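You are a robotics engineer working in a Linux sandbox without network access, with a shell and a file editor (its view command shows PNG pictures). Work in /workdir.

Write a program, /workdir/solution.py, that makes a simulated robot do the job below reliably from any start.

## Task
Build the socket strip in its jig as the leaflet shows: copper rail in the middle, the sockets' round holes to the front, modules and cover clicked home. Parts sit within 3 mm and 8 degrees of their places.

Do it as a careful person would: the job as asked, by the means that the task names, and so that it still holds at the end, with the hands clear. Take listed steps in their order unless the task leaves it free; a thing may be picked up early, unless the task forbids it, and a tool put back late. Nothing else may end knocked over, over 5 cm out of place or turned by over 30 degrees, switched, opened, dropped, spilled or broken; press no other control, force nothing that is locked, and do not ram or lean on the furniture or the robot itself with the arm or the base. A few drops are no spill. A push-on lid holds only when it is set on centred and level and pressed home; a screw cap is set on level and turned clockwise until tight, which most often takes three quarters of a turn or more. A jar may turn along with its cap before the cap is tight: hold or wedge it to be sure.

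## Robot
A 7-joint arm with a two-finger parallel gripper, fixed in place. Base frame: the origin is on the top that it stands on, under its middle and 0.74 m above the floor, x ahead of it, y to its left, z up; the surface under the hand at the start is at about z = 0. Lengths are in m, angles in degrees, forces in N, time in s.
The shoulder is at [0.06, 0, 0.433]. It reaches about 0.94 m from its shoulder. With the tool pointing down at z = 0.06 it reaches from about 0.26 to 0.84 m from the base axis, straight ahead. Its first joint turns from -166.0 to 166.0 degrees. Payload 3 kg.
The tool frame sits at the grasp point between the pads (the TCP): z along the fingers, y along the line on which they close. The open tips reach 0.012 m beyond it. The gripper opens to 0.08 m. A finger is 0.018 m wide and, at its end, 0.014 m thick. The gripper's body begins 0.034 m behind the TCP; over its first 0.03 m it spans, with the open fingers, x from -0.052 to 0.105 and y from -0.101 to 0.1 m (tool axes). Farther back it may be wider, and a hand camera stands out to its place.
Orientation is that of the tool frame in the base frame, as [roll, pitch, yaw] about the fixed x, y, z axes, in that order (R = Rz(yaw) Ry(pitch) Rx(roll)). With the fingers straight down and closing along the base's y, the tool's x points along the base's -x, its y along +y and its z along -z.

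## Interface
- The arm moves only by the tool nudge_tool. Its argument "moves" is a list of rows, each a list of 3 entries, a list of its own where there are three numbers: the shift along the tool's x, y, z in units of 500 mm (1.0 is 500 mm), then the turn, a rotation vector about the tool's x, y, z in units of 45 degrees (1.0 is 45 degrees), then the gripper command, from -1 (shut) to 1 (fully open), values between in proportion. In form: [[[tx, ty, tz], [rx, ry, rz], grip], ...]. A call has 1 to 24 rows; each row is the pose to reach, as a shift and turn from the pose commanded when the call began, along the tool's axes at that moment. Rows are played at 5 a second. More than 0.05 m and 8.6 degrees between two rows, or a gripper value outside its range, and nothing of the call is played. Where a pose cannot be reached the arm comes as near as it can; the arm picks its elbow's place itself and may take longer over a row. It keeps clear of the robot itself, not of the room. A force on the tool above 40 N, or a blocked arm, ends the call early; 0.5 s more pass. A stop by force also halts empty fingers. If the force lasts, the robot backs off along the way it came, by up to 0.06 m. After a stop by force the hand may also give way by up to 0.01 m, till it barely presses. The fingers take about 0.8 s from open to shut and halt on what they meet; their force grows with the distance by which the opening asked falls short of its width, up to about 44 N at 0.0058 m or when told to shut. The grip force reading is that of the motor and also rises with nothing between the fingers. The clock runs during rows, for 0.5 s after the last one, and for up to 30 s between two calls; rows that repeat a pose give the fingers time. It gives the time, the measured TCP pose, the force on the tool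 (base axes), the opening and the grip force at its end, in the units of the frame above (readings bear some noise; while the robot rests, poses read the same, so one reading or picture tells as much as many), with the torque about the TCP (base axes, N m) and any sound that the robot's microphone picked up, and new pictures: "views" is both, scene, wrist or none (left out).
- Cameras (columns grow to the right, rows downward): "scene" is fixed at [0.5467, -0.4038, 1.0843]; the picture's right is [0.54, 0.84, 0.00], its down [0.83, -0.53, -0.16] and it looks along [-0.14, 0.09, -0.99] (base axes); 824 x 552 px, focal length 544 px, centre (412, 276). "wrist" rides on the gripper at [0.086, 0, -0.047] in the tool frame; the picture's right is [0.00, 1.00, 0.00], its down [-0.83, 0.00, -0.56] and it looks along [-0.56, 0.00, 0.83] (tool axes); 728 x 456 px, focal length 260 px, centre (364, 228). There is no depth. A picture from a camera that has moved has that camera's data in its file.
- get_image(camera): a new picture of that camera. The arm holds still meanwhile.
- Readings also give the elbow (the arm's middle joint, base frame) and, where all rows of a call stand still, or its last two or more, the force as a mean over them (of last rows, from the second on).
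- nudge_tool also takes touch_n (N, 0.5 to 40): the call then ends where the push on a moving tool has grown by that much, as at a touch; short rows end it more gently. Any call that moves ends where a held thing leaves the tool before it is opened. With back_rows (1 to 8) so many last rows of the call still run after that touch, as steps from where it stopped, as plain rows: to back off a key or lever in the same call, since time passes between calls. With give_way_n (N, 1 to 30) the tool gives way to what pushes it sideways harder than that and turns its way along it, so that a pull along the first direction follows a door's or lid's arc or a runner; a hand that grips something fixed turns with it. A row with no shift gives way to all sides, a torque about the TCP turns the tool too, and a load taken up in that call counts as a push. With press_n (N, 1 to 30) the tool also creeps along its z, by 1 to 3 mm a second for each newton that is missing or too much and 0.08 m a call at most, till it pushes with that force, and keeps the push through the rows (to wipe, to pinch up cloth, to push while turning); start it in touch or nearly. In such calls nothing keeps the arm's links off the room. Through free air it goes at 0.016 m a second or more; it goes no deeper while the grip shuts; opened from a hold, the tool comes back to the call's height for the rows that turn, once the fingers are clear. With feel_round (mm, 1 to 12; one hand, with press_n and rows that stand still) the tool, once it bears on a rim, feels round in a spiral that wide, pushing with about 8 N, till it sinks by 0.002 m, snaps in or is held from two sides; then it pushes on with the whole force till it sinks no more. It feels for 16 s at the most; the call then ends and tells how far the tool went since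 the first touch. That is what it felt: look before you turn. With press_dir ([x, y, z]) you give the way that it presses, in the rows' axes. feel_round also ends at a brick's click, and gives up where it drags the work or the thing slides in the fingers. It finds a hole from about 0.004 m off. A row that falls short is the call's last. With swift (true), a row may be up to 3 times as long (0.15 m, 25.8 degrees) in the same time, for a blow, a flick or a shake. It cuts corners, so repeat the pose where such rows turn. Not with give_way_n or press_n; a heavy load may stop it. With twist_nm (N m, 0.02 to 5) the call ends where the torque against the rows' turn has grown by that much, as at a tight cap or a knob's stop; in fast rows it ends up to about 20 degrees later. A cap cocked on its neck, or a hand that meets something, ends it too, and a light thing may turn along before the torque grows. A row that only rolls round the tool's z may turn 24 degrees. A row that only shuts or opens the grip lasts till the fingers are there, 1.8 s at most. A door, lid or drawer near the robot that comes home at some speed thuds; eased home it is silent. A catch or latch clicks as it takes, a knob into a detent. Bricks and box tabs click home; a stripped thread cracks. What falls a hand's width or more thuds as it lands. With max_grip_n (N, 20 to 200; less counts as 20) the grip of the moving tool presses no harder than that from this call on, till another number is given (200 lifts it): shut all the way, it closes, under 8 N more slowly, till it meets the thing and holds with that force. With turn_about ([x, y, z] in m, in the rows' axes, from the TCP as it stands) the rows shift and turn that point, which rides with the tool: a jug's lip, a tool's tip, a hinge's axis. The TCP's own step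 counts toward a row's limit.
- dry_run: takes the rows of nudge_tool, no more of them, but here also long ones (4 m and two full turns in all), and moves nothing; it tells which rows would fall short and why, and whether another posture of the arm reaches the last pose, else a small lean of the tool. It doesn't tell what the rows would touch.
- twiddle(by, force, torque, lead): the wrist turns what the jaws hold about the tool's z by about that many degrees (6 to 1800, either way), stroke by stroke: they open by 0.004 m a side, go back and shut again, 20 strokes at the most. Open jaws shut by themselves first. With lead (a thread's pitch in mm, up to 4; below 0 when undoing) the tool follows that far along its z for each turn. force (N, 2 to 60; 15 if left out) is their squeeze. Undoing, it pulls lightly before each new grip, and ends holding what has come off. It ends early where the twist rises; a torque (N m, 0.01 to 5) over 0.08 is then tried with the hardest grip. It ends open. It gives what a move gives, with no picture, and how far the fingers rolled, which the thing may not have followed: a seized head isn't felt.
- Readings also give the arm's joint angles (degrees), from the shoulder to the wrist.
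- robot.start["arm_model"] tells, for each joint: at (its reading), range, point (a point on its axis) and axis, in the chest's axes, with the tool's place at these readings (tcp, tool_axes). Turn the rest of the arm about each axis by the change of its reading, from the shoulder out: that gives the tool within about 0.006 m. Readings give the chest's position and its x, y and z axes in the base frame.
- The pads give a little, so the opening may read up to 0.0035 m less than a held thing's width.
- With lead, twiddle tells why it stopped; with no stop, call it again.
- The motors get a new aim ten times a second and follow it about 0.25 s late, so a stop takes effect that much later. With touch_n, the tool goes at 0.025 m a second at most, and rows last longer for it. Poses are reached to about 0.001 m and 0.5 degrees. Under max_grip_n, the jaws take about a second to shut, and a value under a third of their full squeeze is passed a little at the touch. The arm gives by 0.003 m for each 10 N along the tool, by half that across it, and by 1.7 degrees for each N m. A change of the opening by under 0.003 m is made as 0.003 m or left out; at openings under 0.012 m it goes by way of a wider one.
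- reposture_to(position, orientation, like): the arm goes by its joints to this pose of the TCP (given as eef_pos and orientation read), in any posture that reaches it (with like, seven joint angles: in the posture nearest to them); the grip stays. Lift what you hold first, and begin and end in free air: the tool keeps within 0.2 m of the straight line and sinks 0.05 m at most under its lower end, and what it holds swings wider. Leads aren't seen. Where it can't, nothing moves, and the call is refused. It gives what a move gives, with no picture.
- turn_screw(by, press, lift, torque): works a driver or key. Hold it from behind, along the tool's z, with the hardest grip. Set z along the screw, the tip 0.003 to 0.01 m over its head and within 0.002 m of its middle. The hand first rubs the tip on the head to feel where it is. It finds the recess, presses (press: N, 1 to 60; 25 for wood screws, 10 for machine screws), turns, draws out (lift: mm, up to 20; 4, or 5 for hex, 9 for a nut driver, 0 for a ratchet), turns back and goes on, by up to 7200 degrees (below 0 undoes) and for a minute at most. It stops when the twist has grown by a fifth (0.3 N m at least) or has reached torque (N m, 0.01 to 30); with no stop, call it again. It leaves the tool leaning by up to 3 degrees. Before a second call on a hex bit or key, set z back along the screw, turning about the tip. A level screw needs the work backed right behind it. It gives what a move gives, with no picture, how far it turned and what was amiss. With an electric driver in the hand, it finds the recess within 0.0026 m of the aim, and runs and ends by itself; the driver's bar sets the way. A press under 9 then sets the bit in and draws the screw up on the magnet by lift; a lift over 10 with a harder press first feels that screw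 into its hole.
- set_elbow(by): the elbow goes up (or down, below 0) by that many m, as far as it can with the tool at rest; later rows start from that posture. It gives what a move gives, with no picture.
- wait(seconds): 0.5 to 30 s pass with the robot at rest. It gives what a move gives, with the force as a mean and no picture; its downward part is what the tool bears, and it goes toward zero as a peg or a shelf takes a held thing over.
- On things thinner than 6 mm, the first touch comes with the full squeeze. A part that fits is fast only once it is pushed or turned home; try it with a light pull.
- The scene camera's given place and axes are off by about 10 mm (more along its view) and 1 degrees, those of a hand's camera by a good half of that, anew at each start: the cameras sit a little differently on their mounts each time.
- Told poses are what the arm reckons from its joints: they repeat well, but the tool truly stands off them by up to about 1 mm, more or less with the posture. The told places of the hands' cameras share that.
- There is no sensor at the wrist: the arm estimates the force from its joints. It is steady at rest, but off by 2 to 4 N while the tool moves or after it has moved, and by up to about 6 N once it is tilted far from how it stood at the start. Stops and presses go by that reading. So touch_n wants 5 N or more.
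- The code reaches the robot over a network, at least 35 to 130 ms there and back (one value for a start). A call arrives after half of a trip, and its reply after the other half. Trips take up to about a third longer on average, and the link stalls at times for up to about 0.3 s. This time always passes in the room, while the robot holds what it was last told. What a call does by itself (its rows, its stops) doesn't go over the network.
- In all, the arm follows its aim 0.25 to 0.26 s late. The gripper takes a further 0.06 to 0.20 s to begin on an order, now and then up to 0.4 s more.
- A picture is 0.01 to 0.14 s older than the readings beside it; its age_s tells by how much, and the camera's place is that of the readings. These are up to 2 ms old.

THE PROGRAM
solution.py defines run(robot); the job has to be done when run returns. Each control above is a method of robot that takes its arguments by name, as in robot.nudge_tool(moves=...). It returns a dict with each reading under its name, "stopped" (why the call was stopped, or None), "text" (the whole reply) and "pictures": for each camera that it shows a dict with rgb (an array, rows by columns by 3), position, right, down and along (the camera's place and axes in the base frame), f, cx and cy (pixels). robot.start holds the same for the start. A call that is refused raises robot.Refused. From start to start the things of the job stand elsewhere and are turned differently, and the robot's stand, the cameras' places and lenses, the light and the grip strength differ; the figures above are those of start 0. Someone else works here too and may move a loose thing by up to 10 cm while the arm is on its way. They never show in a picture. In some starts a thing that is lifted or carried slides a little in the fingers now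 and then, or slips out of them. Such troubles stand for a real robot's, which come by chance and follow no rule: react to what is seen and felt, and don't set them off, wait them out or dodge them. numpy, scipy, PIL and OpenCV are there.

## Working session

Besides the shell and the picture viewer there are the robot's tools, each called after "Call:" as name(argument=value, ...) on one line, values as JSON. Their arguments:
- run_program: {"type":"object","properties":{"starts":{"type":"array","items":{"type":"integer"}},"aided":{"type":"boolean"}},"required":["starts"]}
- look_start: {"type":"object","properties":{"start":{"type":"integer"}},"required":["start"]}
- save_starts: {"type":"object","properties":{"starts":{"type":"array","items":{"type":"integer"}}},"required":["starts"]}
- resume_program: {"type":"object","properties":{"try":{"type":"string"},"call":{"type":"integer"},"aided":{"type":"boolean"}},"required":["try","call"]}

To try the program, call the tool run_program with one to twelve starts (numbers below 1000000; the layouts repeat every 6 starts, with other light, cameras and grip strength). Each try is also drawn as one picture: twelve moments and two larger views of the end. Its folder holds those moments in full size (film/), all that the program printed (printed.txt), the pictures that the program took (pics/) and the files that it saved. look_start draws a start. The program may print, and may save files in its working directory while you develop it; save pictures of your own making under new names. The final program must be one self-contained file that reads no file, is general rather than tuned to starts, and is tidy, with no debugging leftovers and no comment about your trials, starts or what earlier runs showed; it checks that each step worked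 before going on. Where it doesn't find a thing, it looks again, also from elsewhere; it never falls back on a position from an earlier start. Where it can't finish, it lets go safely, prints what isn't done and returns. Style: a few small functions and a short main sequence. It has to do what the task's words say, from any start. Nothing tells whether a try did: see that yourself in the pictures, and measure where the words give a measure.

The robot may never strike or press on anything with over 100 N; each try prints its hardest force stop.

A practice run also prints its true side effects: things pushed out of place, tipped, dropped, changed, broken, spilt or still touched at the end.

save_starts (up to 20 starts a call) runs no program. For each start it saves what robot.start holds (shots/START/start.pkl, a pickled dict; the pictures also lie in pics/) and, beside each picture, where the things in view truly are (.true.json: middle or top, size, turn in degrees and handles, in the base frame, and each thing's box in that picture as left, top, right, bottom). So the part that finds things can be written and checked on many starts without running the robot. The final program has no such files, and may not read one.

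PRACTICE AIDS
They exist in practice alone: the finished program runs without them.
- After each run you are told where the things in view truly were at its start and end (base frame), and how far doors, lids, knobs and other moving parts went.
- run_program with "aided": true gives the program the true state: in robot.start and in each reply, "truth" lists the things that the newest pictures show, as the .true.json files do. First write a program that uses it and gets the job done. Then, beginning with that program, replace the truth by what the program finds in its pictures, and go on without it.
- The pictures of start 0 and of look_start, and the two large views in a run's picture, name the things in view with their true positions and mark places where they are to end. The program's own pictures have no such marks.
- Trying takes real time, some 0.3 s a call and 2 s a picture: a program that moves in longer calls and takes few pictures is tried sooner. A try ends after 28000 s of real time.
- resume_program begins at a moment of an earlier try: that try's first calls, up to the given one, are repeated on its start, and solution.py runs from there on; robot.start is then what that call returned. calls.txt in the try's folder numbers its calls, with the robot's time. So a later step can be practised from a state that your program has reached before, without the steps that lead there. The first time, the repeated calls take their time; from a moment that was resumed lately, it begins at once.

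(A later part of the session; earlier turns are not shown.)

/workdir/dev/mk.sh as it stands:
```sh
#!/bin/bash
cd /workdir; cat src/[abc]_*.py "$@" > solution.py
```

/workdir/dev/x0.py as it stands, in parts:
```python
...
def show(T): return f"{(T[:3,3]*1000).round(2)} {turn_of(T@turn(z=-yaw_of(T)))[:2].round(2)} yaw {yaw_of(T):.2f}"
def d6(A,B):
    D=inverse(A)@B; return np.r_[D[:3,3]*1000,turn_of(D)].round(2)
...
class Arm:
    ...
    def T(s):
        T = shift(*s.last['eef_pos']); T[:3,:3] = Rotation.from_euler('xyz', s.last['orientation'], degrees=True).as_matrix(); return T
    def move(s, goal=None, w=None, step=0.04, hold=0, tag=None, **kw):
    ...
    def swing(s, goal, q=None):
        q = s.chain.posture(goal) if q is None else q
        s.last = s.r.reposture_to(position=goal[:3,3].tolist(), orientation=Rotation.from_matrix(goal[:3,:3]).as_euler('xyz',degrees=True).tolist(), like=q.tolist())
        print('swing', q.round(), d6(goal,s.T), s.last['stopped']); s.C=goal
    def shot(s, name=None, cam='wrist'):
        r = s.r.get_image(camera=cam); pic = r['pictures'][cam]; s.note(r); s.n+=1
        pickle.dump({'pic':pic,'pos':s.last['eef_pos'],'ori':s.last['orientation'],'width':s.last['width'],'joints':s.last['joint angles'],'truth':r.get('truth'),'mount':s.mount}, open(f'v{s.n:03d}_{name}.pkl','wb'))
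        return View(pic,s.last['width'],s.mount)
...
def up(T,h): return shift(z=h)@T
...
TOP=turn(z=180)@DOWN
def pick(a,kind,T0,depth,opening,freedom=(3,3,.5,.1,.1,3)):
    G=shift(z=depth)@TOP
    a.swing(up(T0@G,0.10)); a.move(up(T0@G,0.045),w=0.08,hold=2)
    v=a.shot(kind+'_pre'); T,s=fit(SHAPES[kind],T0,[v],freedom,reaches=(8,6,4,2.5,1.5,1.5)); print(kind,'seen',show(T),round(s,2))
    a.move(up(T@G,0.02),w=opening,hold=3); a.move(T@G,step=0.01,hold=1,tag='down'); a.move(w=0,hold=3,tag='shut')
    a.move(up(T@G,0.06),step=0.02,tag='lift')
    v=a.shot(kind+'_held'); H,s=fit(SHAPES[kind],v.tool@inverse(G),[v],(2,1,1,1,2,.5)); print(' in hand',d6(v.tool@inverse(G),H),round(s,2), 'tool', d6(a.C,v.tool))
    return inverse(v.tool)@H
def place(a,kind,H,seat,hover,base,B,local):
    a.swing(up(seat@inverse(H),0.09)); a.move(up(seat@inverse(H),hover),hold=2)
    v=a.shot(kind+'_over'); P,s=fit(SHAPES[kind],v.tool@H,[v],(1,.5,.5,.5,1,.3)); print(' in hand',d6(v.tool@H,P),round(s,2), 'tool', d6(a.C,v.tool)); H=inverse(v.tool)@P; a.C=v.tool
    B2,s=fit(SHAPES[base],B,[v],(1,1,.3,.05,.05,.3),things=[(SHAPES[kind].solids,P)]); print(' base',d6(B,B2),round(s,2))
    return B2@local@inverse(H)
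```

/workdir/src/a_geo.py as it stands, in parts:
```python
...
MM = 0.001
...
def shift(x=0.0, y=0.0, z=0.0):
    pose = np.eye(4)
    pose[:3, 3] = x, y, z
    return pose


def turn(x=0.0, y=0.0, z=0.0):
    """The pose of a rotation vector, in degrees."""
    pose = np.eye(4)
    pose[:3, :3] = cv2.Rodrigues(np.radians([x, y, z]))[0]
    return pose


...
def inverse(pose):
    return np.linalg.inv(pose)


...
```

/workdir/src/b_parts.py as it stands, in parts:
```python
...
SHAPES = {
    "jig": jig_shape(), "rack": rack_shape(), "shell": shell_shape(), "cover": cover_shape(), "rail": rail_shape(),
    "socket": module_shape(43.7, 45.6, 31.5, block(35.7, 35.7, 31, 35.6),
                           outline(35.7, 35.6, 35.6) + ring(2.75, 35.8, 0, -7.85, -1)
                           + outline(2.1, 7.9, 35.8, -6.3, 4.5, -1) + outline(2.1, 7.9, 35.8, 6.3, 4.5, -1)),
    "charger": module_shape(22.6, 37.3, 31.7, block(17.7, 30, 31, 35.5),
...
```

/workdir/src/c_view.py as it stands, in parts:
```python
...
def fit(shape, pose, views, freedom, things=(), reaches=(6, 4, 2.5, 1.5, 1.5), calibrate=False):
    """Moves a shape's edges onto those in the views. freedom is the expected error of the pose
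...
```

View /tmp/a.png

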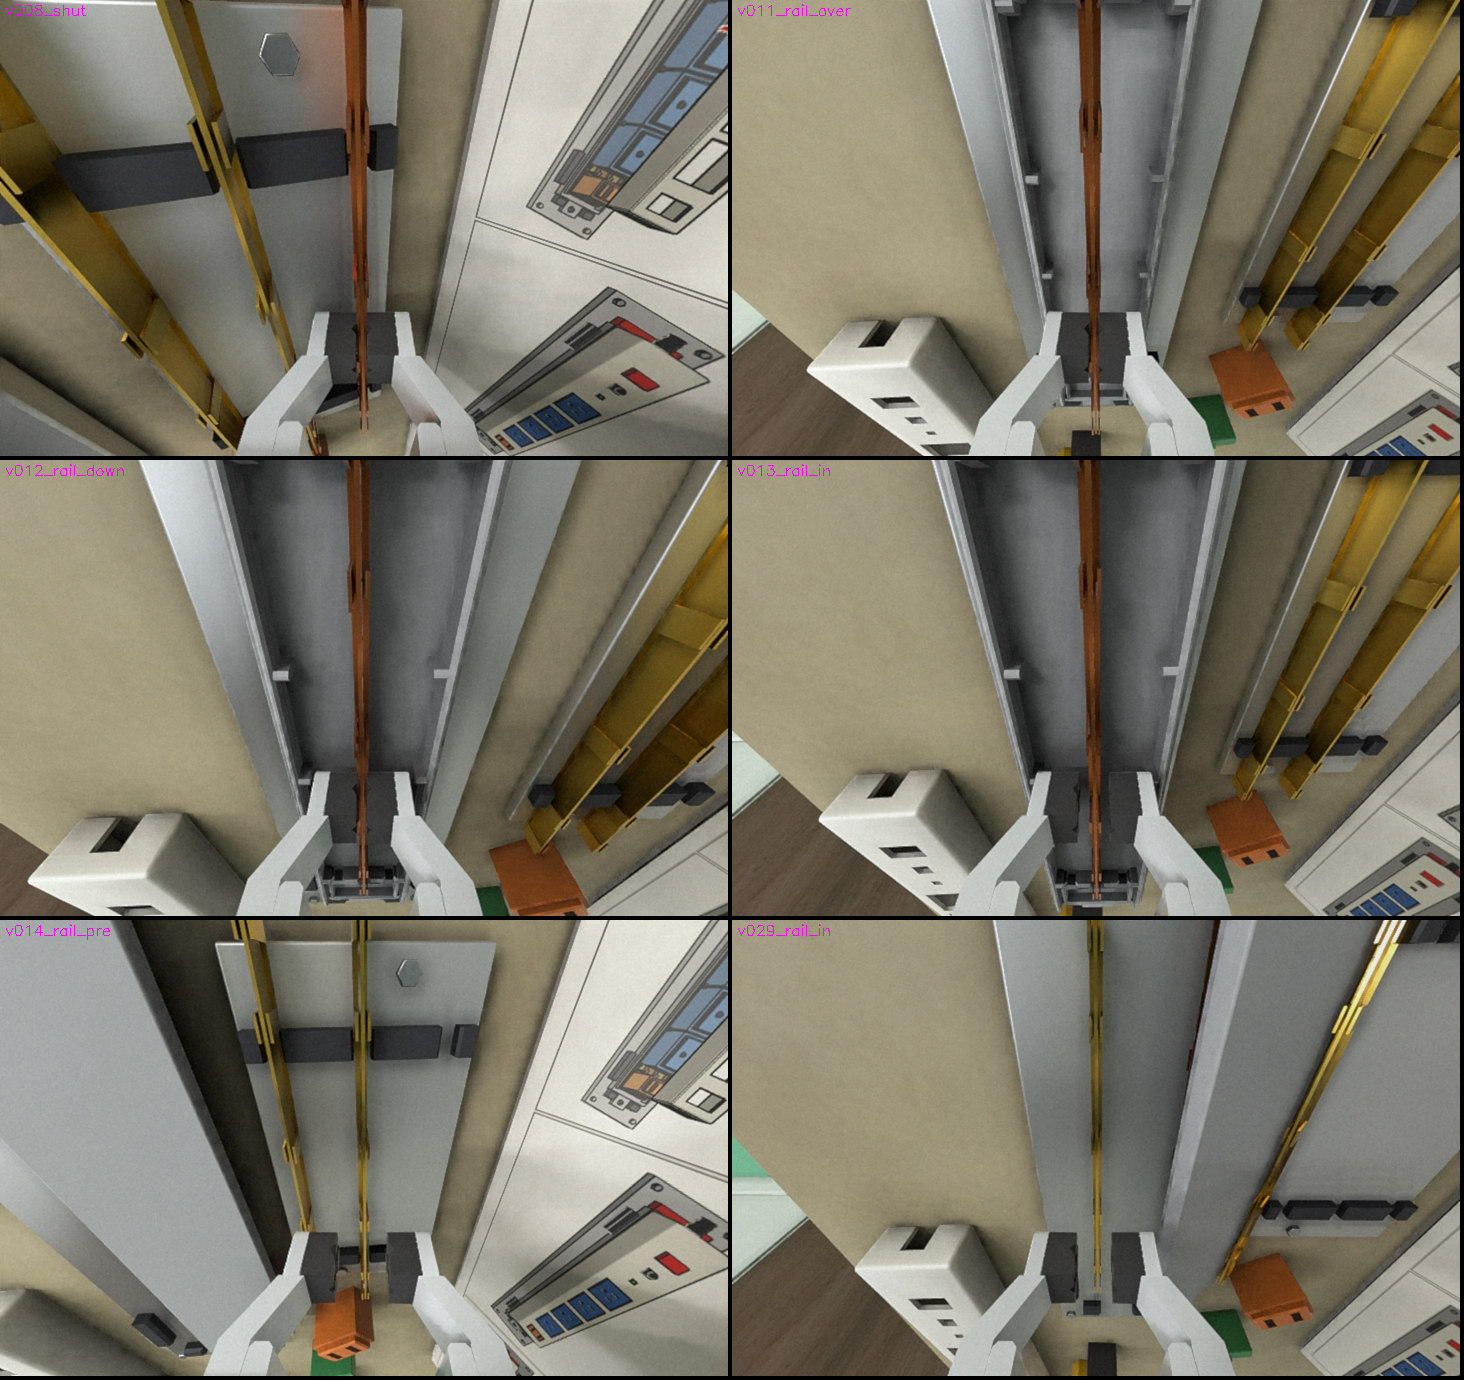

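```bash
cd /workdir; cat > dev/x1.py <<'E'
MOUNT=[1.879, 2.061, 1.423, -0.418, -0.672, 0.004]
J=shift(0.44981,-0.20027,0.00791)
def run(robot):
    a=Arm(robot,MOUNT); a.shot('first'); S=J@shift(-0.0002,-0.00067,0.0)
    a.move(up(a.C,0.05),w=0.016)
    for name,y0,y,roll in (('copper',-0.05,0,16),('brass',-0.08,0.015,5),('brass',-0.11,-0.015,0)):
        T0=shift(0.4498,y0-0.0003,0.006); G=shift(z=0.0105)@turn(x=roll)@shift(z=0.0095)@TOP
        a.swing(T0@G@shift(z=-0.06)); a.move(T0@G@shift(z=-0.03),w=0.014,hold=2)
        v=a.shot('rail_pre'); T,s=fit(SHAPES['rail'],T0,[v],(5,1,.5,.1,.1,.5),reaches=(8,6,4,2.5,1.5,1.5)); print('seen',show(T),round(s,2),d6(a.C,v.tool)); a.C=v.tool
        a.move(T@G,step=0.005,touch_n=7,hold=1,tag='down'); a.move(w=0,hold=3,tag='shut',max_grip_n=20)
        a.move(a.C@shift(z=-0.05),step=0.02,tag='lift',max_grip_n=200)
        G0=shift(z=0.020)@TOP
        v=a.shot('rail_held'); H,s=fit(SHAPES['rail'],v.tool@inverse(G0),[v],(2,.5,2,2,3,.5),reaches=(8,6,4,2.5,1.5,1.5)); print(' in hand',d6(v.tool@inverse(G0),H),round(s,2)); H=inverse(v.tool)@H
        if a.last['width']<0.002: return
        G=place(a,'rail',H,S@shift(0.0335,y,0.003),0.025,'shell',S,shift(0.0335,y,0.003))
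        h=0.008+0.029-G[2,3]; print('h',h)
        a.move(up(G,0.012),step=0.01,tag='near'); a.move(up(G,h),step=0.002,touch_n=7,tag='touch'); v=a.shot('rail_down'); print(d6(G,v.tool))
        a.move(w=0.012,hold=3,tag='open'); a.move(up(a.C,0.03)); v=a.shot('rail_in')
        R,s=fit(SHAPES['rail'],S@shift(0.0335,y,0.003),[v],(2,2,3,.3,1,1),things=[(SHAPES['shell'].solids,S)]); print('rail',d6(S,R),s, a.truth[name+' rail'])
    a.move(S@shift(0.0335,0,0.04)@TOP,w=0,hold=3); a.move(S@shift(0.0335,0,0.02)@TOP,step=0.003,touch_n=12,tag='press'); print(d6(S,a.shot('press').tool)); a.move(up(a.C,0.06),w=0.06)
E
dev/mk.sh dev/x0.py dev/x1.py
```

```text
(no output)
```

Call:
resume_program(try="007_start3", call=30, aided=true)

```text
start 3: the program ran to its end; ended at 88 s after 54 calls; force stops 0; side effects: none; picture: runs/010_start3/film.png
truly, at the start (base frame, m): bottom shell middle [0.299, -0.324, 0.007], turned 3.0 degrees; brass rail middle [0.45, -0.08, 0.013], turned 0.0 degrees; copper rail middle [0.45, -0.05, 0.013], turned 0.0 degrees; brass rail middle [0.45, -0.11, 0.013], turned 0.0 degrees; cord boot middle [0.753, -0.107, 0.014], turned -20.0 degrees; socket module middle [0.176, -0.239, 0.018], turned -9.0 degrees; socket module middle [0.057, -0.269, 0.018], turned 16.0 degrees; socket module middle [0.25, -0.034, 0.018], turned 13.0 degrees; socket module middle [0.185, -0.089, 0.018], turned 4.0 degrees; switch module middle [0.736, -0.212, 0.019], turned -3.0 degrees; breaker module middle [0.788, -0.229, 0.02], turned -24.0 degrees; charger module middle [0.585, -0.096, 0.018], turned 35.0 degrees; surge module middle [0.659, -0.109, 0.018], turned 14.0 degrees; strip cover middle [0.704, -0.315, 0.016], turned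 4.0 degrees
truly, at the end (base frame, m): bottom shell middle [0.458, -0.2, 0.015], turned 0.0 degrees; brass rail middle [0.483, -0.185, 0.019], turned 0.0 degrees; copper rail middle [0.484, -0.2, 0.019], turned 0.0 degrees; brass rail middle [0.484, -0.215, 0.019], turned 0.0 degrees; cord boot middle [0.753, -0.107, 0.014], turned -20.0 degrees; socket module middle [0.176, -0.239, 0.018], turned -9.0 degrees; socket module middle [0.057, -0.269, 0.018], turned 16.0 degrees; socket module middle [0.25, -0.034, 0.018], turned 13.0 degrees; socket module middle [0.185, -0.089, 0.018], turned 4.0 degrees; switch module middle [0.736, -0.212, 0.019], turned -3.0 degrees; breaker module middle [0.788, -0.229, 0.02], turned -24.0 degrees; charger module middle [0.585, -0.096, 0.018], turned 35.0 degrees; surge module middle [0.659, -0.109, 0.018], turned 14.0 degrees; strip cover middle [0.704, -0.315, 0.016], turned 4.0 degrees; leaflet middle [0.514, 0.086, 0.133], turned 1.0 degrees
 
touch [ 0.17  0.75 -0.1   0.15 -0.14  0.16] {'wrist_force': [-3.1, 0.7, 0.2], 'width': 0.0034, 'grip_force': 30.1} 
[ 0.45 -0.26 -7.09  0.1  -0.13  0.12]
open [ 0.07  0.65 -0.1  -0.15  0.26  0.16] {'wrist_force': [-2.9, 0.4, -0.4], 'mean force': [-2.86, 0.41, -0.37], 'width': 0.0124, 'grip_force': 0.0} 
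rail [33.57 15.    6.07  0.03  0.05  0.18] 0.6235474758658507 [{'name': 'brass rail', 'centre': [0.483, -0.185, 0.019], 'size': [0.195, 0.004, 0.013], 'yaw': 0.0, 'tilt': 0, 'foot_top_z': [0.012, 0.025]}, {'name': 'brass rail', 'centre': [0.45, -0.11, 0.013], 'size': [0.195, 0.004, 0.013], 'yaw': 0.0, 'tilt': 0, 'foot_top_z': [0.006, 0.019]}]
swing [-16.  28.  -0. 150.  -0.   2. -16.] [ 0.   0.  -0.1  0.1 -0.5  0.1] None
seen [ 449.64 -110.32    6.03] [-0.  0.] yaw 0.02 0.75 [ 0.8  -0.23 -0.47 -0.1  -0.12  0.14]
down [-0.76  0.12  0.43 -0.1  -0.1   0.12] {'wrist_force': [-2.7, -1.3, 0.3], 'width': 0.0124, 'grip_force': 0.0} 
shut [-0.86  0.12  0.53  0.2   0.1  -0.19] {'wrist_force': [-1.0, 0.7, 0.8], 'mean force': [-1.35, 0.11, 0.42], 'width': 0.0036, 'grip_force': 18.1} 
lift [-0.56  0.31  1.03  0.2   0.1  -0.29] {'wrist_force': [-1.7, 1.1, -0.7], 'width': 0.0036, 'grip_force': 18.1} 
 in hand [-0.79  0.21  0.95 -0.08 -0.33 -0.03] 0.65
swing [-27.  26.  -0. 139.  -0.  15. -27.] [ 0.01 -0.02 -0.75 -0.23 -0.13  0.13] None
 in hand [-0.13 -0.    0.08 -0.09  0.05  0.02] 0.62 tool [ 0.3  -1.11 -0.7  -0.2  -0.09  0.11]
 base [-0.02  0.11  0.18 -0.   -0.01 -0.03] 0.6
h 0.006950550438080329
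near [-0.31  1.01  0.55 -0.04  0.03  0.07] {'wrist_force': [-2.3, 1.5, 0.5], 'width': 0.0036, 'grip_force': 18.2} 
touch [-0.41  1.31 -0.2   0.36  0.03 -0.03] {'wrist_force': [-2.1, 1.4, 2.6], 'width': 0.0036, 'grip_force': 18.1} 
[-0.11  0.37 -7.47  0.28  0.05  0.01]
open [-0.51  1.11 -0.2   0.26  0.03 -0.03] {'wrist_force': [-2.4, 0.4, 3.5], 'mean force': [-2.47, 0.57, 3.48], 'width': 0.0115, 'grip_force': 0.1} 
rail [ 34.12 -14.79   6.03  -0.01   0.04  -0.03] 0.6499948875492468 [{'name': 'brass rail', 'centre': [0.483, -0.185, 0.019], 'size': [0.195, 0.004, 0.013], 'yaw': 0.0, 'tilt': 0, 'foot_top_z': [0.012, 0.025]}, {'name': 'brass rail', 'centre': [0.484, -0.215, 0.019], 'size': [0.195, 0.004, 0.013], 'yaw': 0.0, 'tilt': 0, 'foot_top_z': [0.012, 0.025]}]
press [-0.89  0.64 -9.29  0.1   0.3  -0.  ] {'stopped': 'stopped in row 6: the force on the tool ', 'wrist_force': [-2.4, -1.7, 1.9], 'width': 0.0, 'grip_force': 23.5} 
[  33.95   -0.41   29.55   -0.06 -179.7     0.16]
```

```bash
cd /workdir; grep -v "^swing\|^lift\|^shut" runs/010_start3/printed.txt | cut -c1-220 | head -24; tail -1 runs/010_start3/calls.txt
```

```text
seen [449.48 -50.48   6.  ] [0.   0.01] yaw 0.00 0.72 [ 0.6  -0.66 -0.57  0.02  0.   -0.05]
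down [-0.41  0.79  0.15  0.1   0.02 -0.1 ] {'wrist_force': [-3.0, 0.0, 1.5], 'width': 0.0134, 'grip_force': 0.1} 
 in hand [ 0.01 -0.06  0.92 -1.22 -0.2  -0.  ] 0.65
 in hand [-0.05  0.02  0.03  0.07 -0.12 -0.02] 0.64 tool [ 0.74 -1.14 -0.41  0.1  -0.24 -0.16]
 base [-0.02 -0.17 -0.01 -0.    0.01 -0.06] 0.49
h 0.007059371354696028
near [-0.46  0.78  0.95 -0.25  0.16  0.37] {'wrist_force': [-2.5, -1.0, -2.7], 'width': 0.0034, 'grip_force': 30.7} 
touch [-0.55  1.1   0.02 -0.25  0.16  0.27] {'wrist_force': [-1.8, 0.7, -0.4], 'width': 0.0034, 'grip_force': 30.0} 
[-0.21  0.23 -7.44 -0.3   0.15  0.31]
open [-0.45  1.2   0.02 -0.25  0.16  0.27] {'wrist_force': [-1.9, 0.8, -0.1], 'mean force': [-1.85, 0.7, -0.18], 'width': 0.0124, 'grip_force': 0.0} 
rail [33.38 -0.17  5.33 -0.01  0.03  0.15] 0.6840646077050534 [{'name': 'copper rail', 'centre': [0.483, -0.201, 0.019], 'size': [0.195, 0.004, 0.013], 'yaw': 0.0, 'tilt': 0, 'foot_top_z': [0.012, 0.025]}]
seen [449.89 -80.29   6.1 ] [0.01 0.  ] yaw -0.02 0.7 [ 0.07 -0.62 -0.81 -0.04 -0.04  0.24]
down [-0.21  0.56  0.72  0.01  0.03 -0.32] {'wrist_force': [-2.9, 1.0, -0.5], 'width': 0.0124, 'grip_force': 0.0} 
 in hand [ 0.05  0.25  0.41  0.19  0.64 -0.03] 0.65
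 in hand [ 0.16 -0.04  0.07 -0.04  0.02  0.02] 0.63 tool [ 0.23 -0.8   0.15  0.05 -0.12  0.12]
 base [-0.19 -0.07 -0.02  0.    0.    0.04] 0.57
h 0.006598014315201805
near [-0.44  0.35 -0.39  0.15 -0.14  0.16] {'wrist_force': [-3.4, -0.8, -1.2], 'width': 0.0034, 'grip_force': 29.9} 
touch [ 0.17  0.75 -0.1   0.15 -0.14  0.16] {'wrist_force': [-3.1, 0.7, 0.2], 'width': 0.0034, 'grip_force': 30.1} 
[ 0.45 -0.26 -7.09  0.1  -0.13  0.12]
open [ 0.07  0.65 -0.1  -0.15  0.26  0.16] {'wrist_force': [-2.9, 0.4, -0.4], 'mean force': [-2.86, 0.41, -0.37], 'width': 0.0124, 'grip_force': 0.0} 
rail [33.57 15.    6.07  0.03  0.05  0.18] 0.6235474758658507 [{'name': 'brass rail', 'centre': [0.483, -0.185, 0.019], 'size': [0.195, 0.004, 0.013], 'yaw': 0.0, 'tilt': 0, 'foot_top_z': [0.012, 0.025]}, {'name': 'brass
seen [ 449.64 -110.32    6.03] [-0.  0.] yaw 0.02 0.75 [ 0.8  -0.23 -0.47 -0.1  -0.12  0.14]
down [-0.76  0.12  0.43 -0.1  -0.1   0.12] {'wrist_force': [-2.7, -1.3, 0.3], 'width': 0.0124, 'grip_force': 0.0} 
84 87.6 s nudge_tool
```

```bash
cd /workdir; cat > dev/x1.py <<'E'
MOUNT=[1.879, 2.061, 1.423, -0.418, -0.672, 0.004]
J=shift(0.44981,-0.20027,0.00791)
def run(robot):
    a=Arm(robot,MOUNT); a.shot('first'); S=J@shift(-0.0002,-0.0004,0.0)
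    a.move(up(a.C,0.05),w=0.08,max_grip_n=200)
    for kind,c,x,depth in (('socket',(0.176,-0.239,-9),56.5,0.030),('socket',(0.057,-0.269,16),10.5,0.030),('charger',(0.585,-0.096,35),147.5,0.028),('surge',(0.659,-0.109,14),-76.5,0.028)):
        H=pick(a,kind,shift(c[0],c[1],0)@turn(z=c[2]),depth,0.064)
        L=shift(x*MM,0,0.004)
        G=place(a,kind,H,S@L,0.025,'shell',S,L)
        a.move(up(G,0.015),step=0.01,tag='near'); a.move(up(G,-0.003),step=0.003,touch_n=7,tag='touch'); v=a.shot('touch'); print('   z',d6(G,v.tool))
        for f in range(8):
            a.move(a.C@shift(z=0.0012),hold=2,tag='push'); print('   z',d6(G,a.T))
            if a.last['mean force'][2]>26: break
        v=a.shot('pressed'); print('   z',d6(G,v.tool),'hand',d6(v.tool@H,fit(SHAPES[kind],v.tool@H,[v],(1,.5,2,.5,2,.3))[0]))
        a.move(w=0.06,hold=3,tag='open'); a.move(up(a.C,0.04)); v=a.shot('in')
        R,s=fit(SHAPES[kind],S@L,[v],(2,2,3,1,1,1),things=[(SHAPES['shell'].solids,S)]); print(kind,d6(S,R),s, [(t['centre'],t['foot_top_z']) for t in a.truth[kind+' module']])
        a.move(up(a.C,0.04))
E
dev/mk.sh dev/x0.py dev/x1.py
```

```text
(no output)
```

Call:
resume_program(try="010_start3", call=84, aided=true)

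```text
start 3: the program ran to its end; ended at 211 s after 110 calls; force stops 0; side effects: none; picture: runs/011_start3/film.png
truly, at the start (base frame, m): bottom shell middle [0.299, -0.324, 0.007], turned 3.0 degrees; brass rail middle [0.45, -0.08, 0.013], turned 0.0 degrees; copper rail middle [0.45, -0.05, 0.013], turned 0.0 degrees; brass rail middle [0.45, -0.11, 0.013], turned 0.0 degrees; cord boot middle [0.753, -0.107, 0.014], turned -20.0 degrees; socket module middle [0.176, -0.239, 0.018], turned -9.0 degrees; socket module middle [0.057, -0.269, 0.018], turned 16.0 degrees; socket module middle [0.25, -0.034, 0.018], turned 13.0 degrees; socket module middle [0.185, -0.089, 0.018], turned 4.0 degrees; switch module middle [0.736, -0.212, 0.019], turned -3.0 degrees; breaker module middle [0.788, -0.229, 0.02], turned -24.0 degrees; charger module middle [0.585, -0.096, 0.018], turned 35.0 degrees; surge module middle [0.659, -0.109, 0.018], turned 14.0 degrees; strip cover middle [0.704, -0.315, 0.016], turned 4.0 degrees
truly, at the end (base frame, m): bottom shell middle [0.459, -0.2, 0.015], turned 0.0 degrees; brass rail middle [0.484, -0.185, 0.019], turned 0.0 degrees; copper rail middle [0.484, -0.2, 0.019], turned 0.0 degrees; brass rail middle [0.485, -0.215, 0.019], turned 0.0 degrees; cord boot middle [0.753, -0.107, 0.014], turned -20.0 degrees; socket module middle [0.508, -0.2, 0.03], turned 0.0 degrees; socket module middle [0.462, -0.2, 0.03], turned 0.0 degrees; socket module middle [0.25, -0.034, 0.018], turned 13.0 degrees; socket module middle [0.185, -0.089, 0.018], turned 4.0 degrees; switch module middle [0.736, -0.212, 0.019], turned -3.0 degrees; breaker module middle [0.788, -0.229, 0.02], turned -24.0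 degrees; charger module middle [0.598, -0.2, 0.03], turned 0.0 degrees; surge module middle [0.374, -0.201, 0.031], turned 1.0 degrees; strip cover middle [0.704, -0.315, 0.016], turned 4.0 degrees; leaflet middle [0.514, 0.086, 0.133], turned 1.0 degrees
76 tool [ 0.71 -0.5   0.17  0.05  0.18 -0.04]
swing [-33.  17.   1. 159.   6.   3. -37.] [ 0.22 -0.15 -0.21 -0.13 -0.04  0.22] None
 in hand [-0.29 -0.01  0.06  0.04  0.34 -0.  ] 0.63 tool [ 0.44 -0.39 -0.36 -0.2  -0.03  0.19]
 base [ 0.56 -0.14  0.11 -0.    0.02 -0.08] 0.6
near [-0.77  0.66  0.08  0.02 -0.12 -0.35] {'wrist_force': [-3.1, 1.7, 0.8], 'width': 0.0374, 'grip_force': 30.1} 
touch [-0.36  0.96 -7.83  0.02 -0.02 -0.35] {'stopped': 'stopped in row 6: the force on the tool ', 'wrist_force': [-2.4, 1.3, -0.5], 'width': 0.0374, 'grip_force': 30.0} 
   z [ 0.15 -0.3  -5.13 -0.03 -0.07 -0.38]
push [-0.56 -0.6   0.21  0.   -0.   -0.  ] {'wrist_force': [-3.0, 0.4, -1.2], 'mean force': [-3.46, 0.46, -1.37], 'width': 0.0374, 'grip_force': 30.0} 
   z [-0.86  0.36 -3.42  0.02 -0.02 -0.35]
push [-0.43 -0.7   0.31  0.   -0.   -0.  ] {'wrist_force': [-3.1, 0.5, 0.3], 'mean force': [-3.13, 0.5, 0.19], 'width': 0.0374, 'grip_force': 30.1} 
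   z [-0.73  0.26 -2.12  0.02 -0.02 -0.35]
push [-0.41 -0.6   0.01  0.   -0.   -0.  ] {'wrist_force': [-3.6, 0.3, 0.4], 'mean force': [-3.68, 0.38, 0.34], 'width': 0.0374, 'grip_force': 30.2} 
   z [-0.7   0.36 -1.22  0.02 -0.02 -0.35]
push [-0.41 -0.7  -1.09  0.   -0.   -0.  ] {'wrist_force': [-4.0, 1.0, 3.2], 'mean force': [-4.12, 1.0, 3.01], 'width': 0.0374, 'grip_force': 29.3} 
   z [-0.7   0.26 -1.12  0.02 -0.02 -0.35]
push [-0.4  -0.7  -2.19  0.   -0.   -0.  ] {'wrist_force': [-4.8, 1.6, 6.3], 'mean force': [-4.75, 1.55, 6.27], 'width': 0.0374, 'grip_force': 29.6} 
   z [-0.7   0.26 -1.02  0.02 -0.02 -0.35]
push [-0.5  -0.7  -3.29  0.   -0.   -0.  ] {'wrist_force': [-5.3, 2.1, 9.3], 'mean force': [-5.45, 2.1, 9.23], 'width': 0.0374, 'grip_force': 29.9} 
   z [-0.8   0.26 -0.92  0.02 -0.02 -0.35]
push [-0.5  -0.7  -4.39  0.   -0.   -0.  ] {'wrist_force': [-6.1, 2.6, 12.1], 'mean force': [-6.07, 2.51, 12.13], 'width': 0.0374, 'grip_force': 30.0} 
   z [-0.79  0.26 -0.82  0.02 -0.02 -0.35]
push [-0.5  -0.7  -5.59  0.    0.    0.1 ] {'wrist_force': [-6.6, 3.0, 15.0], 'mean force': [-6.72, 2.96, 15.07], 'width': 0.0374, 'grip_force': 30.1} 
   z [-0.79  0.26 -0.82  0.02 -0.02 -0.25]
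   z [-0.23 -0.83 -1.16 -0.05 -0.03 -0.28] hand [ 0.86 -0.09 -0.05  0.08 -0.72 -0.01]
open [-0.4  -0.7  -5.79  0.   -0.   -0.  ] {'wrist_force': [-2.0, 0.4, -0.3], 'mean force': [-2.17, 0.42, 0.11], 'width': 0.0604, 'grip_force': 0.0} 
surge [-76.05  -0.7    6.06  -0.14  -0.54   0.21] 0.7042208328703624 [([0.374, -0.201, 0.031], [0.013, 0.049])]
```

```bash
cd /workdir; grep -v "^swing\|^lift\|^down" runs/011_start3/printed.txt | sed "s/'wrist_force': \[[^]]*\], 'mean/'mean/; s/, 'grip_force.: [0-9.]*//" | cut -c1-200; tail -1 runs/011_start3/calls.txt
```

```text
socket seen [ 176.33 -239.78   -0.5 ] [0.   0.01] yaw -9.15 0.74
shut [ 0.44  0.01 -0.3   0.    0.09 -0.15] {'mean force': [-1.2, 0.36, 1.12], 'width': 0.0454} 
 in hand [ 0.52  0.19 -0.35  0.04  0.2   0.  ] 0.62 tool [ 0.61 -0.97 -0.39 -0.03  0.07 -0.14]
 in hand [-0.04 -0.    0.03  0.02 -0.04 -0.04] 0.65 tool [ 0.64 -1.03 -0.32 -0.01  0.15 -0.11]
 base [-0.08  0.1   0.08 -0.    0.    0.04] 0.68
near [-0.83  0.98  0.12  0.04  0.06 -0.02] {'wrist_force': [-3.4, -0.4, -0.6], 'width': 0.0454} 
touch [-0.86  1.07 -8.08  0.04  0.16 -0.02] {'stopped': 'stopped in row 5: the force on the tool ', 'wrist_force': [-4.3, 0.5, -0.1], 'width': 0.0454} 
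   z [-0.36  0.15 -5.4  -0.05  0.15 -0.04]
push [ 0.  -0.1 -1.2  0.  -0.1  0. ] {'mean force': [-4.13, 0.26, 0.29], 'width': 0.0454} 
   z [-0.85  0.97 -5.08  0.04  0.06 -0.02]
push [-0.1 -0.1 -2.3  0.   0.  -0. ] {'mean force': [-5.74, 0.98, 5.47], 'width': 0.0454} 
   z [-0.95  0.97 -4.98  0.04  0.16 -0.02]
push [-0.2 -0.1 -3.2  0.   0.  -0. ] {'mean force': [-6.29, 1.74, 7.6], 'width': 0.0454} 
   z [-1.05  0.97 -4.68  0.04  0.16 -0.02]
push [-0.2 -0.1 -4.1  0.   0.  -0. ] {'mean force': [-7.32, 2.1, 10.32], 'width': 0.0454} 
   z [-1.05  0.97 -4.38  0.04  0.16 -0.02]
push [-0.3 -0.1 -5.3  0.   0.  -0. ] {'mean force': [-7.76, 2.27, 11.16], 'width': 0.0454} 
   z [-1.15  0.97 -4.38  0.04  0.16 -0.02]
push [-0.6 -0.1 -5.9  0.  -0.1  0. ] {'mean force': [-7.45, 2.64, 12.62], 'width': 0.0454} 
   z [-1.44  0.97 -3.78  0.04  0.06 -0.02]
push [-0.7 -0.1 -6.6 -0.  -0.2  0. ] {'mean force': [-7.0, 2.93, 14.62], 'width': 0.0454} 
   z [-1.54  0.97 -3.28  0.04 -0.04 -0.02]
push [-0.9   0.01 -4.4  -0.   -0.2   0.  ] {'mean force': [-5.83, 1.56, 10.51], 'width': 0.0454, 'heard': 'snap'} 
   z [-1.73  1.08  0.12  0.04 -0.04 -0.02]
   z [-1.37 -0.05 -0.34  0.05 -0.01 -0.03] hand [-0.   -0.01  0.09 -0.01 -0.14 -0.02]
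open [-1.    0.01 -4.3   0.   -0.1   0.  ] {'mean force': [-3.23, 0.11, 0.28], 'width': 0.0604} 
socket [57.73  0.26  4.38  0.06 -0.26  0.02] 0.6376651762132768 [([0.507, -0.2, 0.03], [0.012, 0.048]), ([0.057, -0.269, 0.018], [0.0, 0.036]), ([0.25, -0.034, 0.018], [0.0, 0.036]), ([0.185, -0.089, 
socket seen [  56.94 -269.23   -0.33] [-0.    0.01] yaw 16.50 0.77
shut [ 0.43 -0.26  0.07  0.1  -0.01  0.1 ] {'mean force': [-2.18, 0.81, -1.53], 'width': 0.0454} 
 in hand [ 0.77  0.16 -0.23  0.07  0.07  0.  ] 0.65 tool [ 1.24 -0.74 -0.4   0.02 -0.05  0.15]
 in hand [-0.14  0.06  0.02  0.04  0.09 -0.01] 0.62 tool [ 0.72 -0.64 -0.32 -0.12 -0.03  0.12]
 base [ 0.3   0.01  0.11 -0.   -0.    0.06] 0.73
near [-0.6   0.72  0.12 -0.11  0.07  0.16] {'wrist_force': [-2.2, -1.1, 0.5], 'width': 0.0454} 
touch [-0.83  0.9  -8.08 -0.11  0.07  0.16] {'stopped': 'stopped in row 6: the force on the tool ', 'wrist_force': [-0.6, 0.7, -0.2], 'width': 0.0454} 
   z [-0.52 -0.11 -5.55 -0.16  0.05  0.17]
push [-0.  -0.1 -1.2 -0.   0.  -0. ] {'mean force': [-1.75, 1.17, 3.01], 'width': 0.0454} 
   z [-0.82  0.81 -5.07 -0.11  0.07  0.16]
push [-0.1 -0.1 -2.3 -0.   0.  -0. ] {'mean force': [-2.77, 1.64, 6.4], 'width': 0.0454} 
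   z [-0.92  0.81 -4.97 -0.11  0.07  0.16]
push [-0.1 -0.1 -3.2 -0.   0.  -0.1] {'mean force': [-3.02, 2.08, 8.03], 'width': 0.0454} 
   z [-0.92  0.81 -4.67 -0.11  0.07  0.06]
push [-0.1 -0.1 -3.9 -0.   0.  -0.1] {'mean force': [-4.26, 2.51, 10.57], 'width': 0.0454} 
   z [-0.92  0.81 -4.17 -0.11  0.07  0.06]
push [-0.5 -0.1 -4.9 -0.   0.  -0.1] {'mean force': [-4.71, 2.7, 11.66], 'width': 0.0454} 
   z [-1.32  0.81 -3.97 -0.11  0.07  0.06]
push [-0.7 -0.1 -5.6 -0.   0.  -0.1] {'mean force': [-4.52, 3.39, 12.84], 'width': 0.0454} 
   z [-1.51  0.81 -3.47 -0.11  0.07  0.06]
push [-0.8 -0.3 -6.4 -0.   0.  -0.1] {'mean force': [-5.47, 3.79, 15.37], 'width': 0.0454} 
   z [-1.61  0.61 -3.07 -0.11  0.07  0.06]
push [-0.89 -0.3  -3.9  -0.   -0.1  -0.1 ] {'mean force': [-1.91, 2.44, 8.38], 'width': 0.0454, 'heard': 'snap'} 
   z [-1.7   0.62  0.63 -0.11 -0.03  0.06]
   z [-0.88 -0.31  0.09 -0.15 -0.05  0.1 ] hand [-0.09  0.03  0.12 -0.02 -0.05 -0.  ]
open [-0.89 -0.3  -3.9  -0.    0.   -0.  ] {'mean force': [-1.3, 0.34, -0.58], 'width': 0.0604} 
socket [12.01 -0.15  3.78  0.23  0.13 -0.08] 0.6890923931190106 [([0.508, -0.2, 0.03], [0.012, 0.048]), ([0.461, -0.2, 0.03], [0.012, 0.048]), ([0.25, -0.034, 0.018], [0.0, 0.036]), ([0.185, -0.089, 0
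charger seen [584.12 -96.58   0.08] [-0.  0.] yaw 34.98 0.71
shut [-0.42 -0.07 -0.02 -0.    0.1  -0.22] {'mean force': [-2.03, 0.48, 0.28], 'width': 0.0374} 
 in hand [ 0.62  0.17 -0.22  0.03 -1.53 -0.06] 0.62 tool [ 0.73 -0.51 -0.73 -0.01  0.13 -0.19]
 in hand [-0.05 -0.02 -0.04 -0.01  0.14 -0.03] 0.61 tool [ 0.18 -0.87 -0.16  0.07 -0.06 -0.2 ]
 base [ 0.44 -0.14  0.07  0.   -0.   -0.05] 0.55
near [-0.75  1.28  0.34  0.18  0.01  0.24] {'wrist_force': [-3.6, 0.5, -0.6], 'width': 0.0374} 
touch [-1.14  0.68 -4.17  0.08  0.11  0.24] {'stopped': 'stopped in row 7: the force on the tool ', 'wrist_force': [-2.1, 0.6, 0.3], 'width': 0.0374} 
   z [-0.79 -0.26 -1.61  0.08  0.06  0.29]
push [ 0.5   0.4  -1.09  0.1  -0.2   0.  ] {'mean force': [-0.57, -0.08, 2.02], 'width': 0.0374} 
   z [-0.72  1.08 -1.06  0.18 -0.09  0.24]
push [ 0.3   0.4  -2.19 -0.   -0.1   0.  ] {'mean force': [-1.65, -0.06, 4.96], 'width': 0.0374} 
   z [-0.92  1.08 -0.97  0.08  0.01  0.24]
push [-0.01  0.3  -3.3   0.1  -0.1   0.  ] {'mean force': [-2.34, 0.18, 7.18], 'width': 0.0374} 
   z [-1.22  0.98 -0.87  0.18  0.01  0.24]
push [-0.01  0.2  -4.4   0.1  -0.2   0.  ] {'mean force': [-2.86, -0.18, 10.81], 'width': 0.0374} 
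   z [-1.22  0.88 -0.77  0.18 -0.09  0.24]
push [-0.11  0.2  -5.6   0.1  -0.1  -0.1 ] {'mean force': [-4.15, -0.11, 13.54], 'width': 0.0374} 
   z [-1.32  0.88 -0.78  0.18  0.01  0.14]
push [ 0.47  0.3  -5.89  0.   -0.5  -0.1 ] {'mean force': [-4.5, 2.25, 13.84], 'width': 0.0374, 'heard': 'snap'} 
   z [-0.74  0.98  0.14  0.08 -0.39  0.14]
push [ 0.37  0.3  -7.09  0.   -0.4  -0.1 ] {'mean force': [-5.02, 1.82, 15.36], 'width': 0.0374} 
   z [-0.84  0.98  0.14  0.08 -0.29  0.14]
push [ 0.37  0.3  -8.29  0.   -0.4  -0.1 ] {'mean force': [-6.75, 1.51, 17.77], 'width': 0.0374} 
   z [-0.84  0.98  0.14  0.08 -0.29  0.14]
   z [-0.54  0.13 -0.25  0.01 -0.31  0.19] hand [-0.97 -0.02 -0.31 -0.02  1.85 -0.03]
open [ 1.17  0.3  -8.37 -0.   -0.8   0.  ] {'mean force': [0.01, -0.76, 0.87], 'width': 0.0604} 
charger [147.2   -0.26   4.4   -0.1   -0.32  -0.2 ] 0.7811964765514008 [([0.598, -0.2, 0.03], [0.012, 0.048])]
surge seen [ 658.77 -109.81   -0.18] [ 0.01 -0.02] yaw 14.03 0.81
shut [ 0.37  0.41  0.22  0.1   0.22 -0.07] {'mean force': [-3.52, -0.8, 0.8], 'width': 0.0374} 
 in hand [ 0.17  0.15  0.31 -0.06  1.06 -0.02] 0.76 tool [ 0.71 -0.5   0.17  0.05  0.18 -0.04]
 in hand [-0.29 -0.01  0.06  0.04  0.34 -0.  ] 0.63 tool [ 0.44 -0.39 -0.36 -0.2  -0.03  0.19]
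 base [ 0.56 -0.14  0.11 -0.    0.02 -0.08] 0.6
near [-0.77  0.66  0.08  0.02 -0.12 -0.35] {'wrist_force': [-3.1, 1.7, 0.8], 'width': 0.0374} 
touch [-0.36  0.96 -7.83  0.02 -0.02 -0.35] {'stopped': 'stopped in row 6: the force on the tool ', 'wrist_force': [-2.4, 1.3, -0.5], 'width': 0.0374} 
   z [ 0.15 -0.3  -5.13 -0.03 -0.07 -0.38]
push [-0.56 -0.6   0.21  0.   -0.   -0.  ] {'mean force': [-3.46, 0.46, -1.37], 'width': 0.0374} 
   z [-0.86  0.36 -3.42  0.02 -0.02 -0.35]
push [-0.43 -0.7   0.31  0.   -0.   -0.  ] {'mean force': [-3.13, 0.5, 0.19], 'width': 0.0374} 
   z [-0.73  0.26 -2.12  0.02 -0.02 -0.35]
push [-0.41 -0.6   0.01  0.   -0.   -0.  ] {'mean force': [-3.68, 0.38, 0.34], 'width': 0.0374} 
   z [-0.7   0.36 -1.22  0.02 -0.02 -0.35]
push [-0.41 -0.7  -1.09  0.   -0.   -0.  ] {'mean force': [-4.12, 1.0, 3.01], 'width': 0.0374} 
   z [-0.7   0.26 -1.12  0.02 -0.02 -0.35]
push [-0.4  -0.7  -2.19  0.   -0.   -0.  ] {'mean force': [-4.75, 1.55, 6.27], 'width': 0.0374} 
   z [-0.7   0.26 -1.02  0.02 -0.02 -0.35]
push [-0.5  -0.7  -3.29  0.   -0.   -0.  ] {'mean force': [-5.45, 2.1, 9.23], 'width': 0.0374} 
   z [-0.8   0.26 -0.92  0.02 -0.02 -0.35]
push [-0.5  -0.7  -4.39  0.   -0.   -0.  ] {'mean force': [-6.07, 2.51, 12.13], 'width': 0.0374} 
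   z [-0.79  0.26 -0.82  0.02 -0.02 -0.35]
push [-0.5  -0.7  -5.59  0.    0.    0.1 ] {'mean force': [-6.72, 2.96, 15.07], 'width': 0.0374} 
   z [-0.79  0.26 -0.82  0.02 -0.02 -0.25]
   z [-0.23 -0.83 -1.16 -0.05 -0.03 -0.28] hand [ 0.86 -0.09 -0.05  0.08 -0.72 -0.01]
open [-0.4  -0.7  -5.79  0.   -0.   -0.  ] {'mean force': [-2.17, 0.42, 0.11], 'width': 0.0604} 
surge [-76.05  -0.7    6.06  -0.14  -0.54   0.21] 0.7042208328703624 [([0.374, -0.201, 0.031], [0.013, 0.049])]
194 210.8 s nudge_tool
```

```bash
cd /workdir; cat > dev/x1.py <<'E'
MOUNT=[1.879, 2.061, 1.423, -0.418, -0.672, 0.004]
J=shift(0.44981,-0.20027,0.00791)
def pushes(a,G,n=14,top=30,stop=True):
    for f in range(n):
        a.move(a.C@shift(z=0.0015),hold=2); print('   z',d6(G,a.T),a.last['mean force'],a.last.get('heard'))
        if a.last['mean force'][2]>top or (stop and a.last.get('heard')): break
def run(robot):
    a=Arm(robot,MOUNT); a.shot('first'); S=J@shift(0.0005,-0.0004,0.0)
    G=S@shift(-0.0765,0,0.032)@TOP; a.move(up(G,0.03),w=0.06); a.move(up(G,0.001),step=0.01); a.move(w=0,hold=3); pushes(a,G); a.move(w=0.06,hold=3); a.move(up(a.C,0.08))
    for kind,c,x,depth in (('switch',(0.736,-0.212,-3),-126.5,0.028),('breaker',(0.788,-0.229,-24),-99.5,0.028),('boot',(0.753+.0122,-0.107-.0044,-20),-153,0.026)):
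        H=pick(a,kind,shift(c[0],c[1],0)@turn(z=c[2]),depth,0.046)
        L=shift(x*MM,0,0.004)
        G=place(a,kind,H,S@L,0.04,'shell',S,L)
        a.move(up(G,0.012),step=0.01,tag='near'); a.move(up(G,-0.003),step=0.003,touch_n=8,tag='touch'); v=a.shot('touch'); print('   z',d6(G,v.tool))
        pushes(a,G)
        v=a.shot('pressed'); print('   z',d6(G,v.tool),'hand',d6(v.tool@H,fit(SHAPES[kind],v.tool@H,[v],(1,.5,2,.5,2,.3))[0]))
        a.move(w=0.046,hold=3,tag='open'); a.move(up(a.C,0.04)); v=a.shot('in')
        R,s=fit(SHAPES[kind],S@L,[v],(2,2,3,1,1,1),things=[(SHAPES['shell'].solids,S)]); print(kind,d6(S,R),s)
        a.move(up(a.C,0.04))
    kind='cover'; H=pick(a,kind,shift(0.704,-0.315,0)@turn(z=4),0.028,0.08)
    L=shift(0,0,0.008); G=place(a,kind,H,S@L,0.045,'shell',S,L)
    a.move(up(G,0.015),step=0.01,tag='near'); a.move(up(G,-0.003),step=0.003,touch_n=8,tag='touch'); v=a.shot('touch'); print('   z',d6(G,v.tool))
    pushes(a,G,stop=False); a.shot('pressed')
    a.move(w=0.08,hold=3,tag='open'); a.move(up(a.C,0.06)); v=a.shot('in')
    R,s=fit(SHAPES[kind],S@L,[v],(2,2,3,1,1,1)); print(kind,d6(S,R),s,a.truth['strip cover'])
E
sed -i 's/(2,1,1,1,2,.5))/(1,1,.5,.3,.3,.5))/; s/(1,.5,.5,.5,1,.3))/(.5,.5,.3,.2,.2,.3))/' dev/x0.py
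dev/mk.sh dev/x0.py dev/x1.py
```

```text
(no output)
```

Call:
resume_program(try="011_start3", call=194, aided=true)

```text
start 3: the program ran to its end; ended at 340 s after 109 calls; force stops 0; side effects: none; picture: runs/012_start3/film.png
truly, at the start (base frame, m): bottom shell middle [0.299, -0.324, 0.007], turned 3.0 degrees; brass rail middle [0.45, -0.08, 0.013], turned 0.0 degrees; copper rail middle [0.45, -0.05, 0.013], turned 0.0 degrees; brass rail middle [0.45, -0.11, 0.013], turned 0.0 degrees; cord boot middle [0.753, -0.107, 0.014], turned -20.0 degrees; socket module middle [0.176, -0.239, 0.018], turned -9.0 degrees; socket module middle [0.057, -0.269, 0.018], turned 16.0 degrees; socket module middle [0.25, -0.034, 0.018], turned 13.0 degrees; socket module middle [0.185, -0.089, 0.018], turned 4.0 degrees; switch module middle [0.736, -0.212, 0.019], turned -3.0 degrees; breaker module middle [0.788, -0.229, 0.02], turned -24.0 degrees; charger module middle [0.585, -0.096, 0.018], turned 35.0 degrees; surge module middle [0.659, -0.109, 0.018], turned 14.0 degrees; strip cover middle [0.704, -0.315, 0.016], turned 4.0 degrees
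truly, at the end (base frame, m): bottom shell middle [0.459, -0.2, 0.015], turned 0.0 degrees; brass rail middle [0.484, -0.185, 0.019], turned 0.0 degrees; copper rail middle [0.484, -0.2, 0.019], turned 0.0 degrees; brass rail middle [0.484, -0.215, 0.019], turned 0.0 degrees; cord boot middle [0.284, -0.2, 0.026], turned -1.0 degrees; socket module middle [0.507, -0.2, 0.03], turned 0.0 degrees; socket module middle [0.461, -0.2, 0.03], turned 0.0 degrees; socket module middle [0.25, -0.034, 0.018], turned 13.0 degrees; socket module middle [0.185, -0.089, 0.018], turned 4.0 degrees; switch module middle [0.324, -0.2, 0.031], turned 0.0 degrees; breaker module middle [0.351, -0.2, 0.032], turned 0.0 degrees; charger module middle [0.598, -0.2, 0.03], turned 0.0 degrees; surge module middle [0.374, -0.2, 0.03], turned 0.0 degrees; strip cover middle [0.45, -0.2, 0.032], turned 0.0 degrees; leaflet middle [0.514, 0.086, 0.133], turned 1.0 degrees
.13  0.25  0.1  -0.27  0.02] [-0.37, 4.85, 30.13] None
   z [-0.96 -1.25 -0.12  0.05 -0.21  0.08] hand [ 0.05  0.04  0.14 -0.01  0.29 -0.  ]
open [ -0.8  -1.  -10.5  -0.    0.   -0. ] {'wrist_force': [-0.3, 2.5, 0.6], 'mean force': [-0.33, 2.45, 0.64], 'width': 0.0464, 'grip_force': 0.2} 
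boot [-154.19   -0.86    4.82    0.1    -0.49   -0.03] 0.5039264257255015
swing [-26.  54.   0.  83.   0.  44. -30.] [ 0.26  0.52  0.6   0.    0.1  -0.  ] None
cover seen [ 704.06 -315.28    0.07] [ 0.01 -0.04] yaw 3.83 0.87
down [-0.08  0.18 -0.13  0.    0.15 -0.17] {'wrist_force': [-2.5, 0.3, -1.1], 'width': 0.08, 'grip_force': 0.1} 
shut [-0.28  0.27 -0.23  0.    0.05 -0.17] {'wrist_force': [-2.3, 0.2, 1.3], 'mean force': [-2.38, 0.05, -0.5], 'width': 0.0578, 'grip_force': 30.2} 
lift [ 0.32  0.31 -0.13 -0.1   0.15 -0.17] {'wrist_force': [-2.9, 2.5, 0.5], 'width': 0.0578, 'grip_force': 30.7} 
 in hand [-0.21 -0.07 -0.41  0.04  0.01 -0.11] 0.6 tool [ 0.46 -0.7  -0.5  -0.07  0.13 -0.12]
swing [-27.  21.  -0. 147.  -0.  12. -27.] [ 0.01  0.38  0.22 -0.04  0.01 -0.19] None
 in hand [ 0.02  0.02 -0.03  0.03  0.01 -0.  ] 0.63 tool [ 0.05 -0.68 -0.71 -0.1   0.06 -0.15]
 base [0. 0. 0. 0. 0. 0.] 0.0
near [ 0.19  0.59  0.85  0.03 -0.08  0.22] {'wrist_force': [-0.4, -0.5, 0.0], 'width': 0.0578, 'grip_force': 30.0} 
touch [-0.52  0.18 -4.25 -0.07  0.02  0.12] {'stopped': 'stopped in row 7: the force on the tool ', 'wrist_force': [-1.4, -1.0, 0.9], 'width': 0.0578, 'grip_force': 30.1} 
   z [ 0.07 -0.48 -1.59 -0.1   0.    0.11]
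   z [-0.51  0.18 -1.25 -0.07  0.02  0.02] [-2.35, 0.69, 3.24] None
   z [-0.61  0.18 -1.15 -0.07 -0.08  0.12] [-2.16, 1.1, 8.3] None
   z [-0.71  0.18 -1.15 -0.07 -0.08  0.12] [-3.78, 3.17, 11.61] None
   z [-0.71  0.08 -1.05 -0.07 -0.18  0.12] [-4.27, 3.12, 15.99] None
   z [-0.71  0.08 -0.95 -0.07 -0.28  0.12] [-6.2, 3.88, 19.69] None
   z [-0.81  0.08 -0.85 -0.07 -0.28  0.12] [-7.63, 3.75, 21.85] None
   z [-0.21  0.39  0.15 -0.07 -0.18  0.12] [-9.27, 5.47, 27.19] snap
   z [-0.21  0.39  0.15 -0.07 -0.18  0.12] [-9.92, 5.91, 29.9] None
   z [-0.21  0.39  0.25 -0.07 -0.18  0.12] [-11.57, 6.65, 35.44] None
open [  0.6   0.4 -12.    0.1  -0.2   0.1] {'wrist_force': [-2.4, -0.5, 0.2], 'mean force': [-2.28, -0.52, 0.29], 'width': 0.0798, 'grip_force': 0.0} 
cover [-0.51 -0.05  8.27 -0.01 -0.05 -0.14] 0.8469801096532873 [{'name': 'strip cover', 'centre': [0.45, -0.2, 0.032], 'size': [0.336, 0.058, 0.031], 'yaw': 0.0, 'tilt': 0, 'foot_top_z': [0.016, 0.047]}]
```

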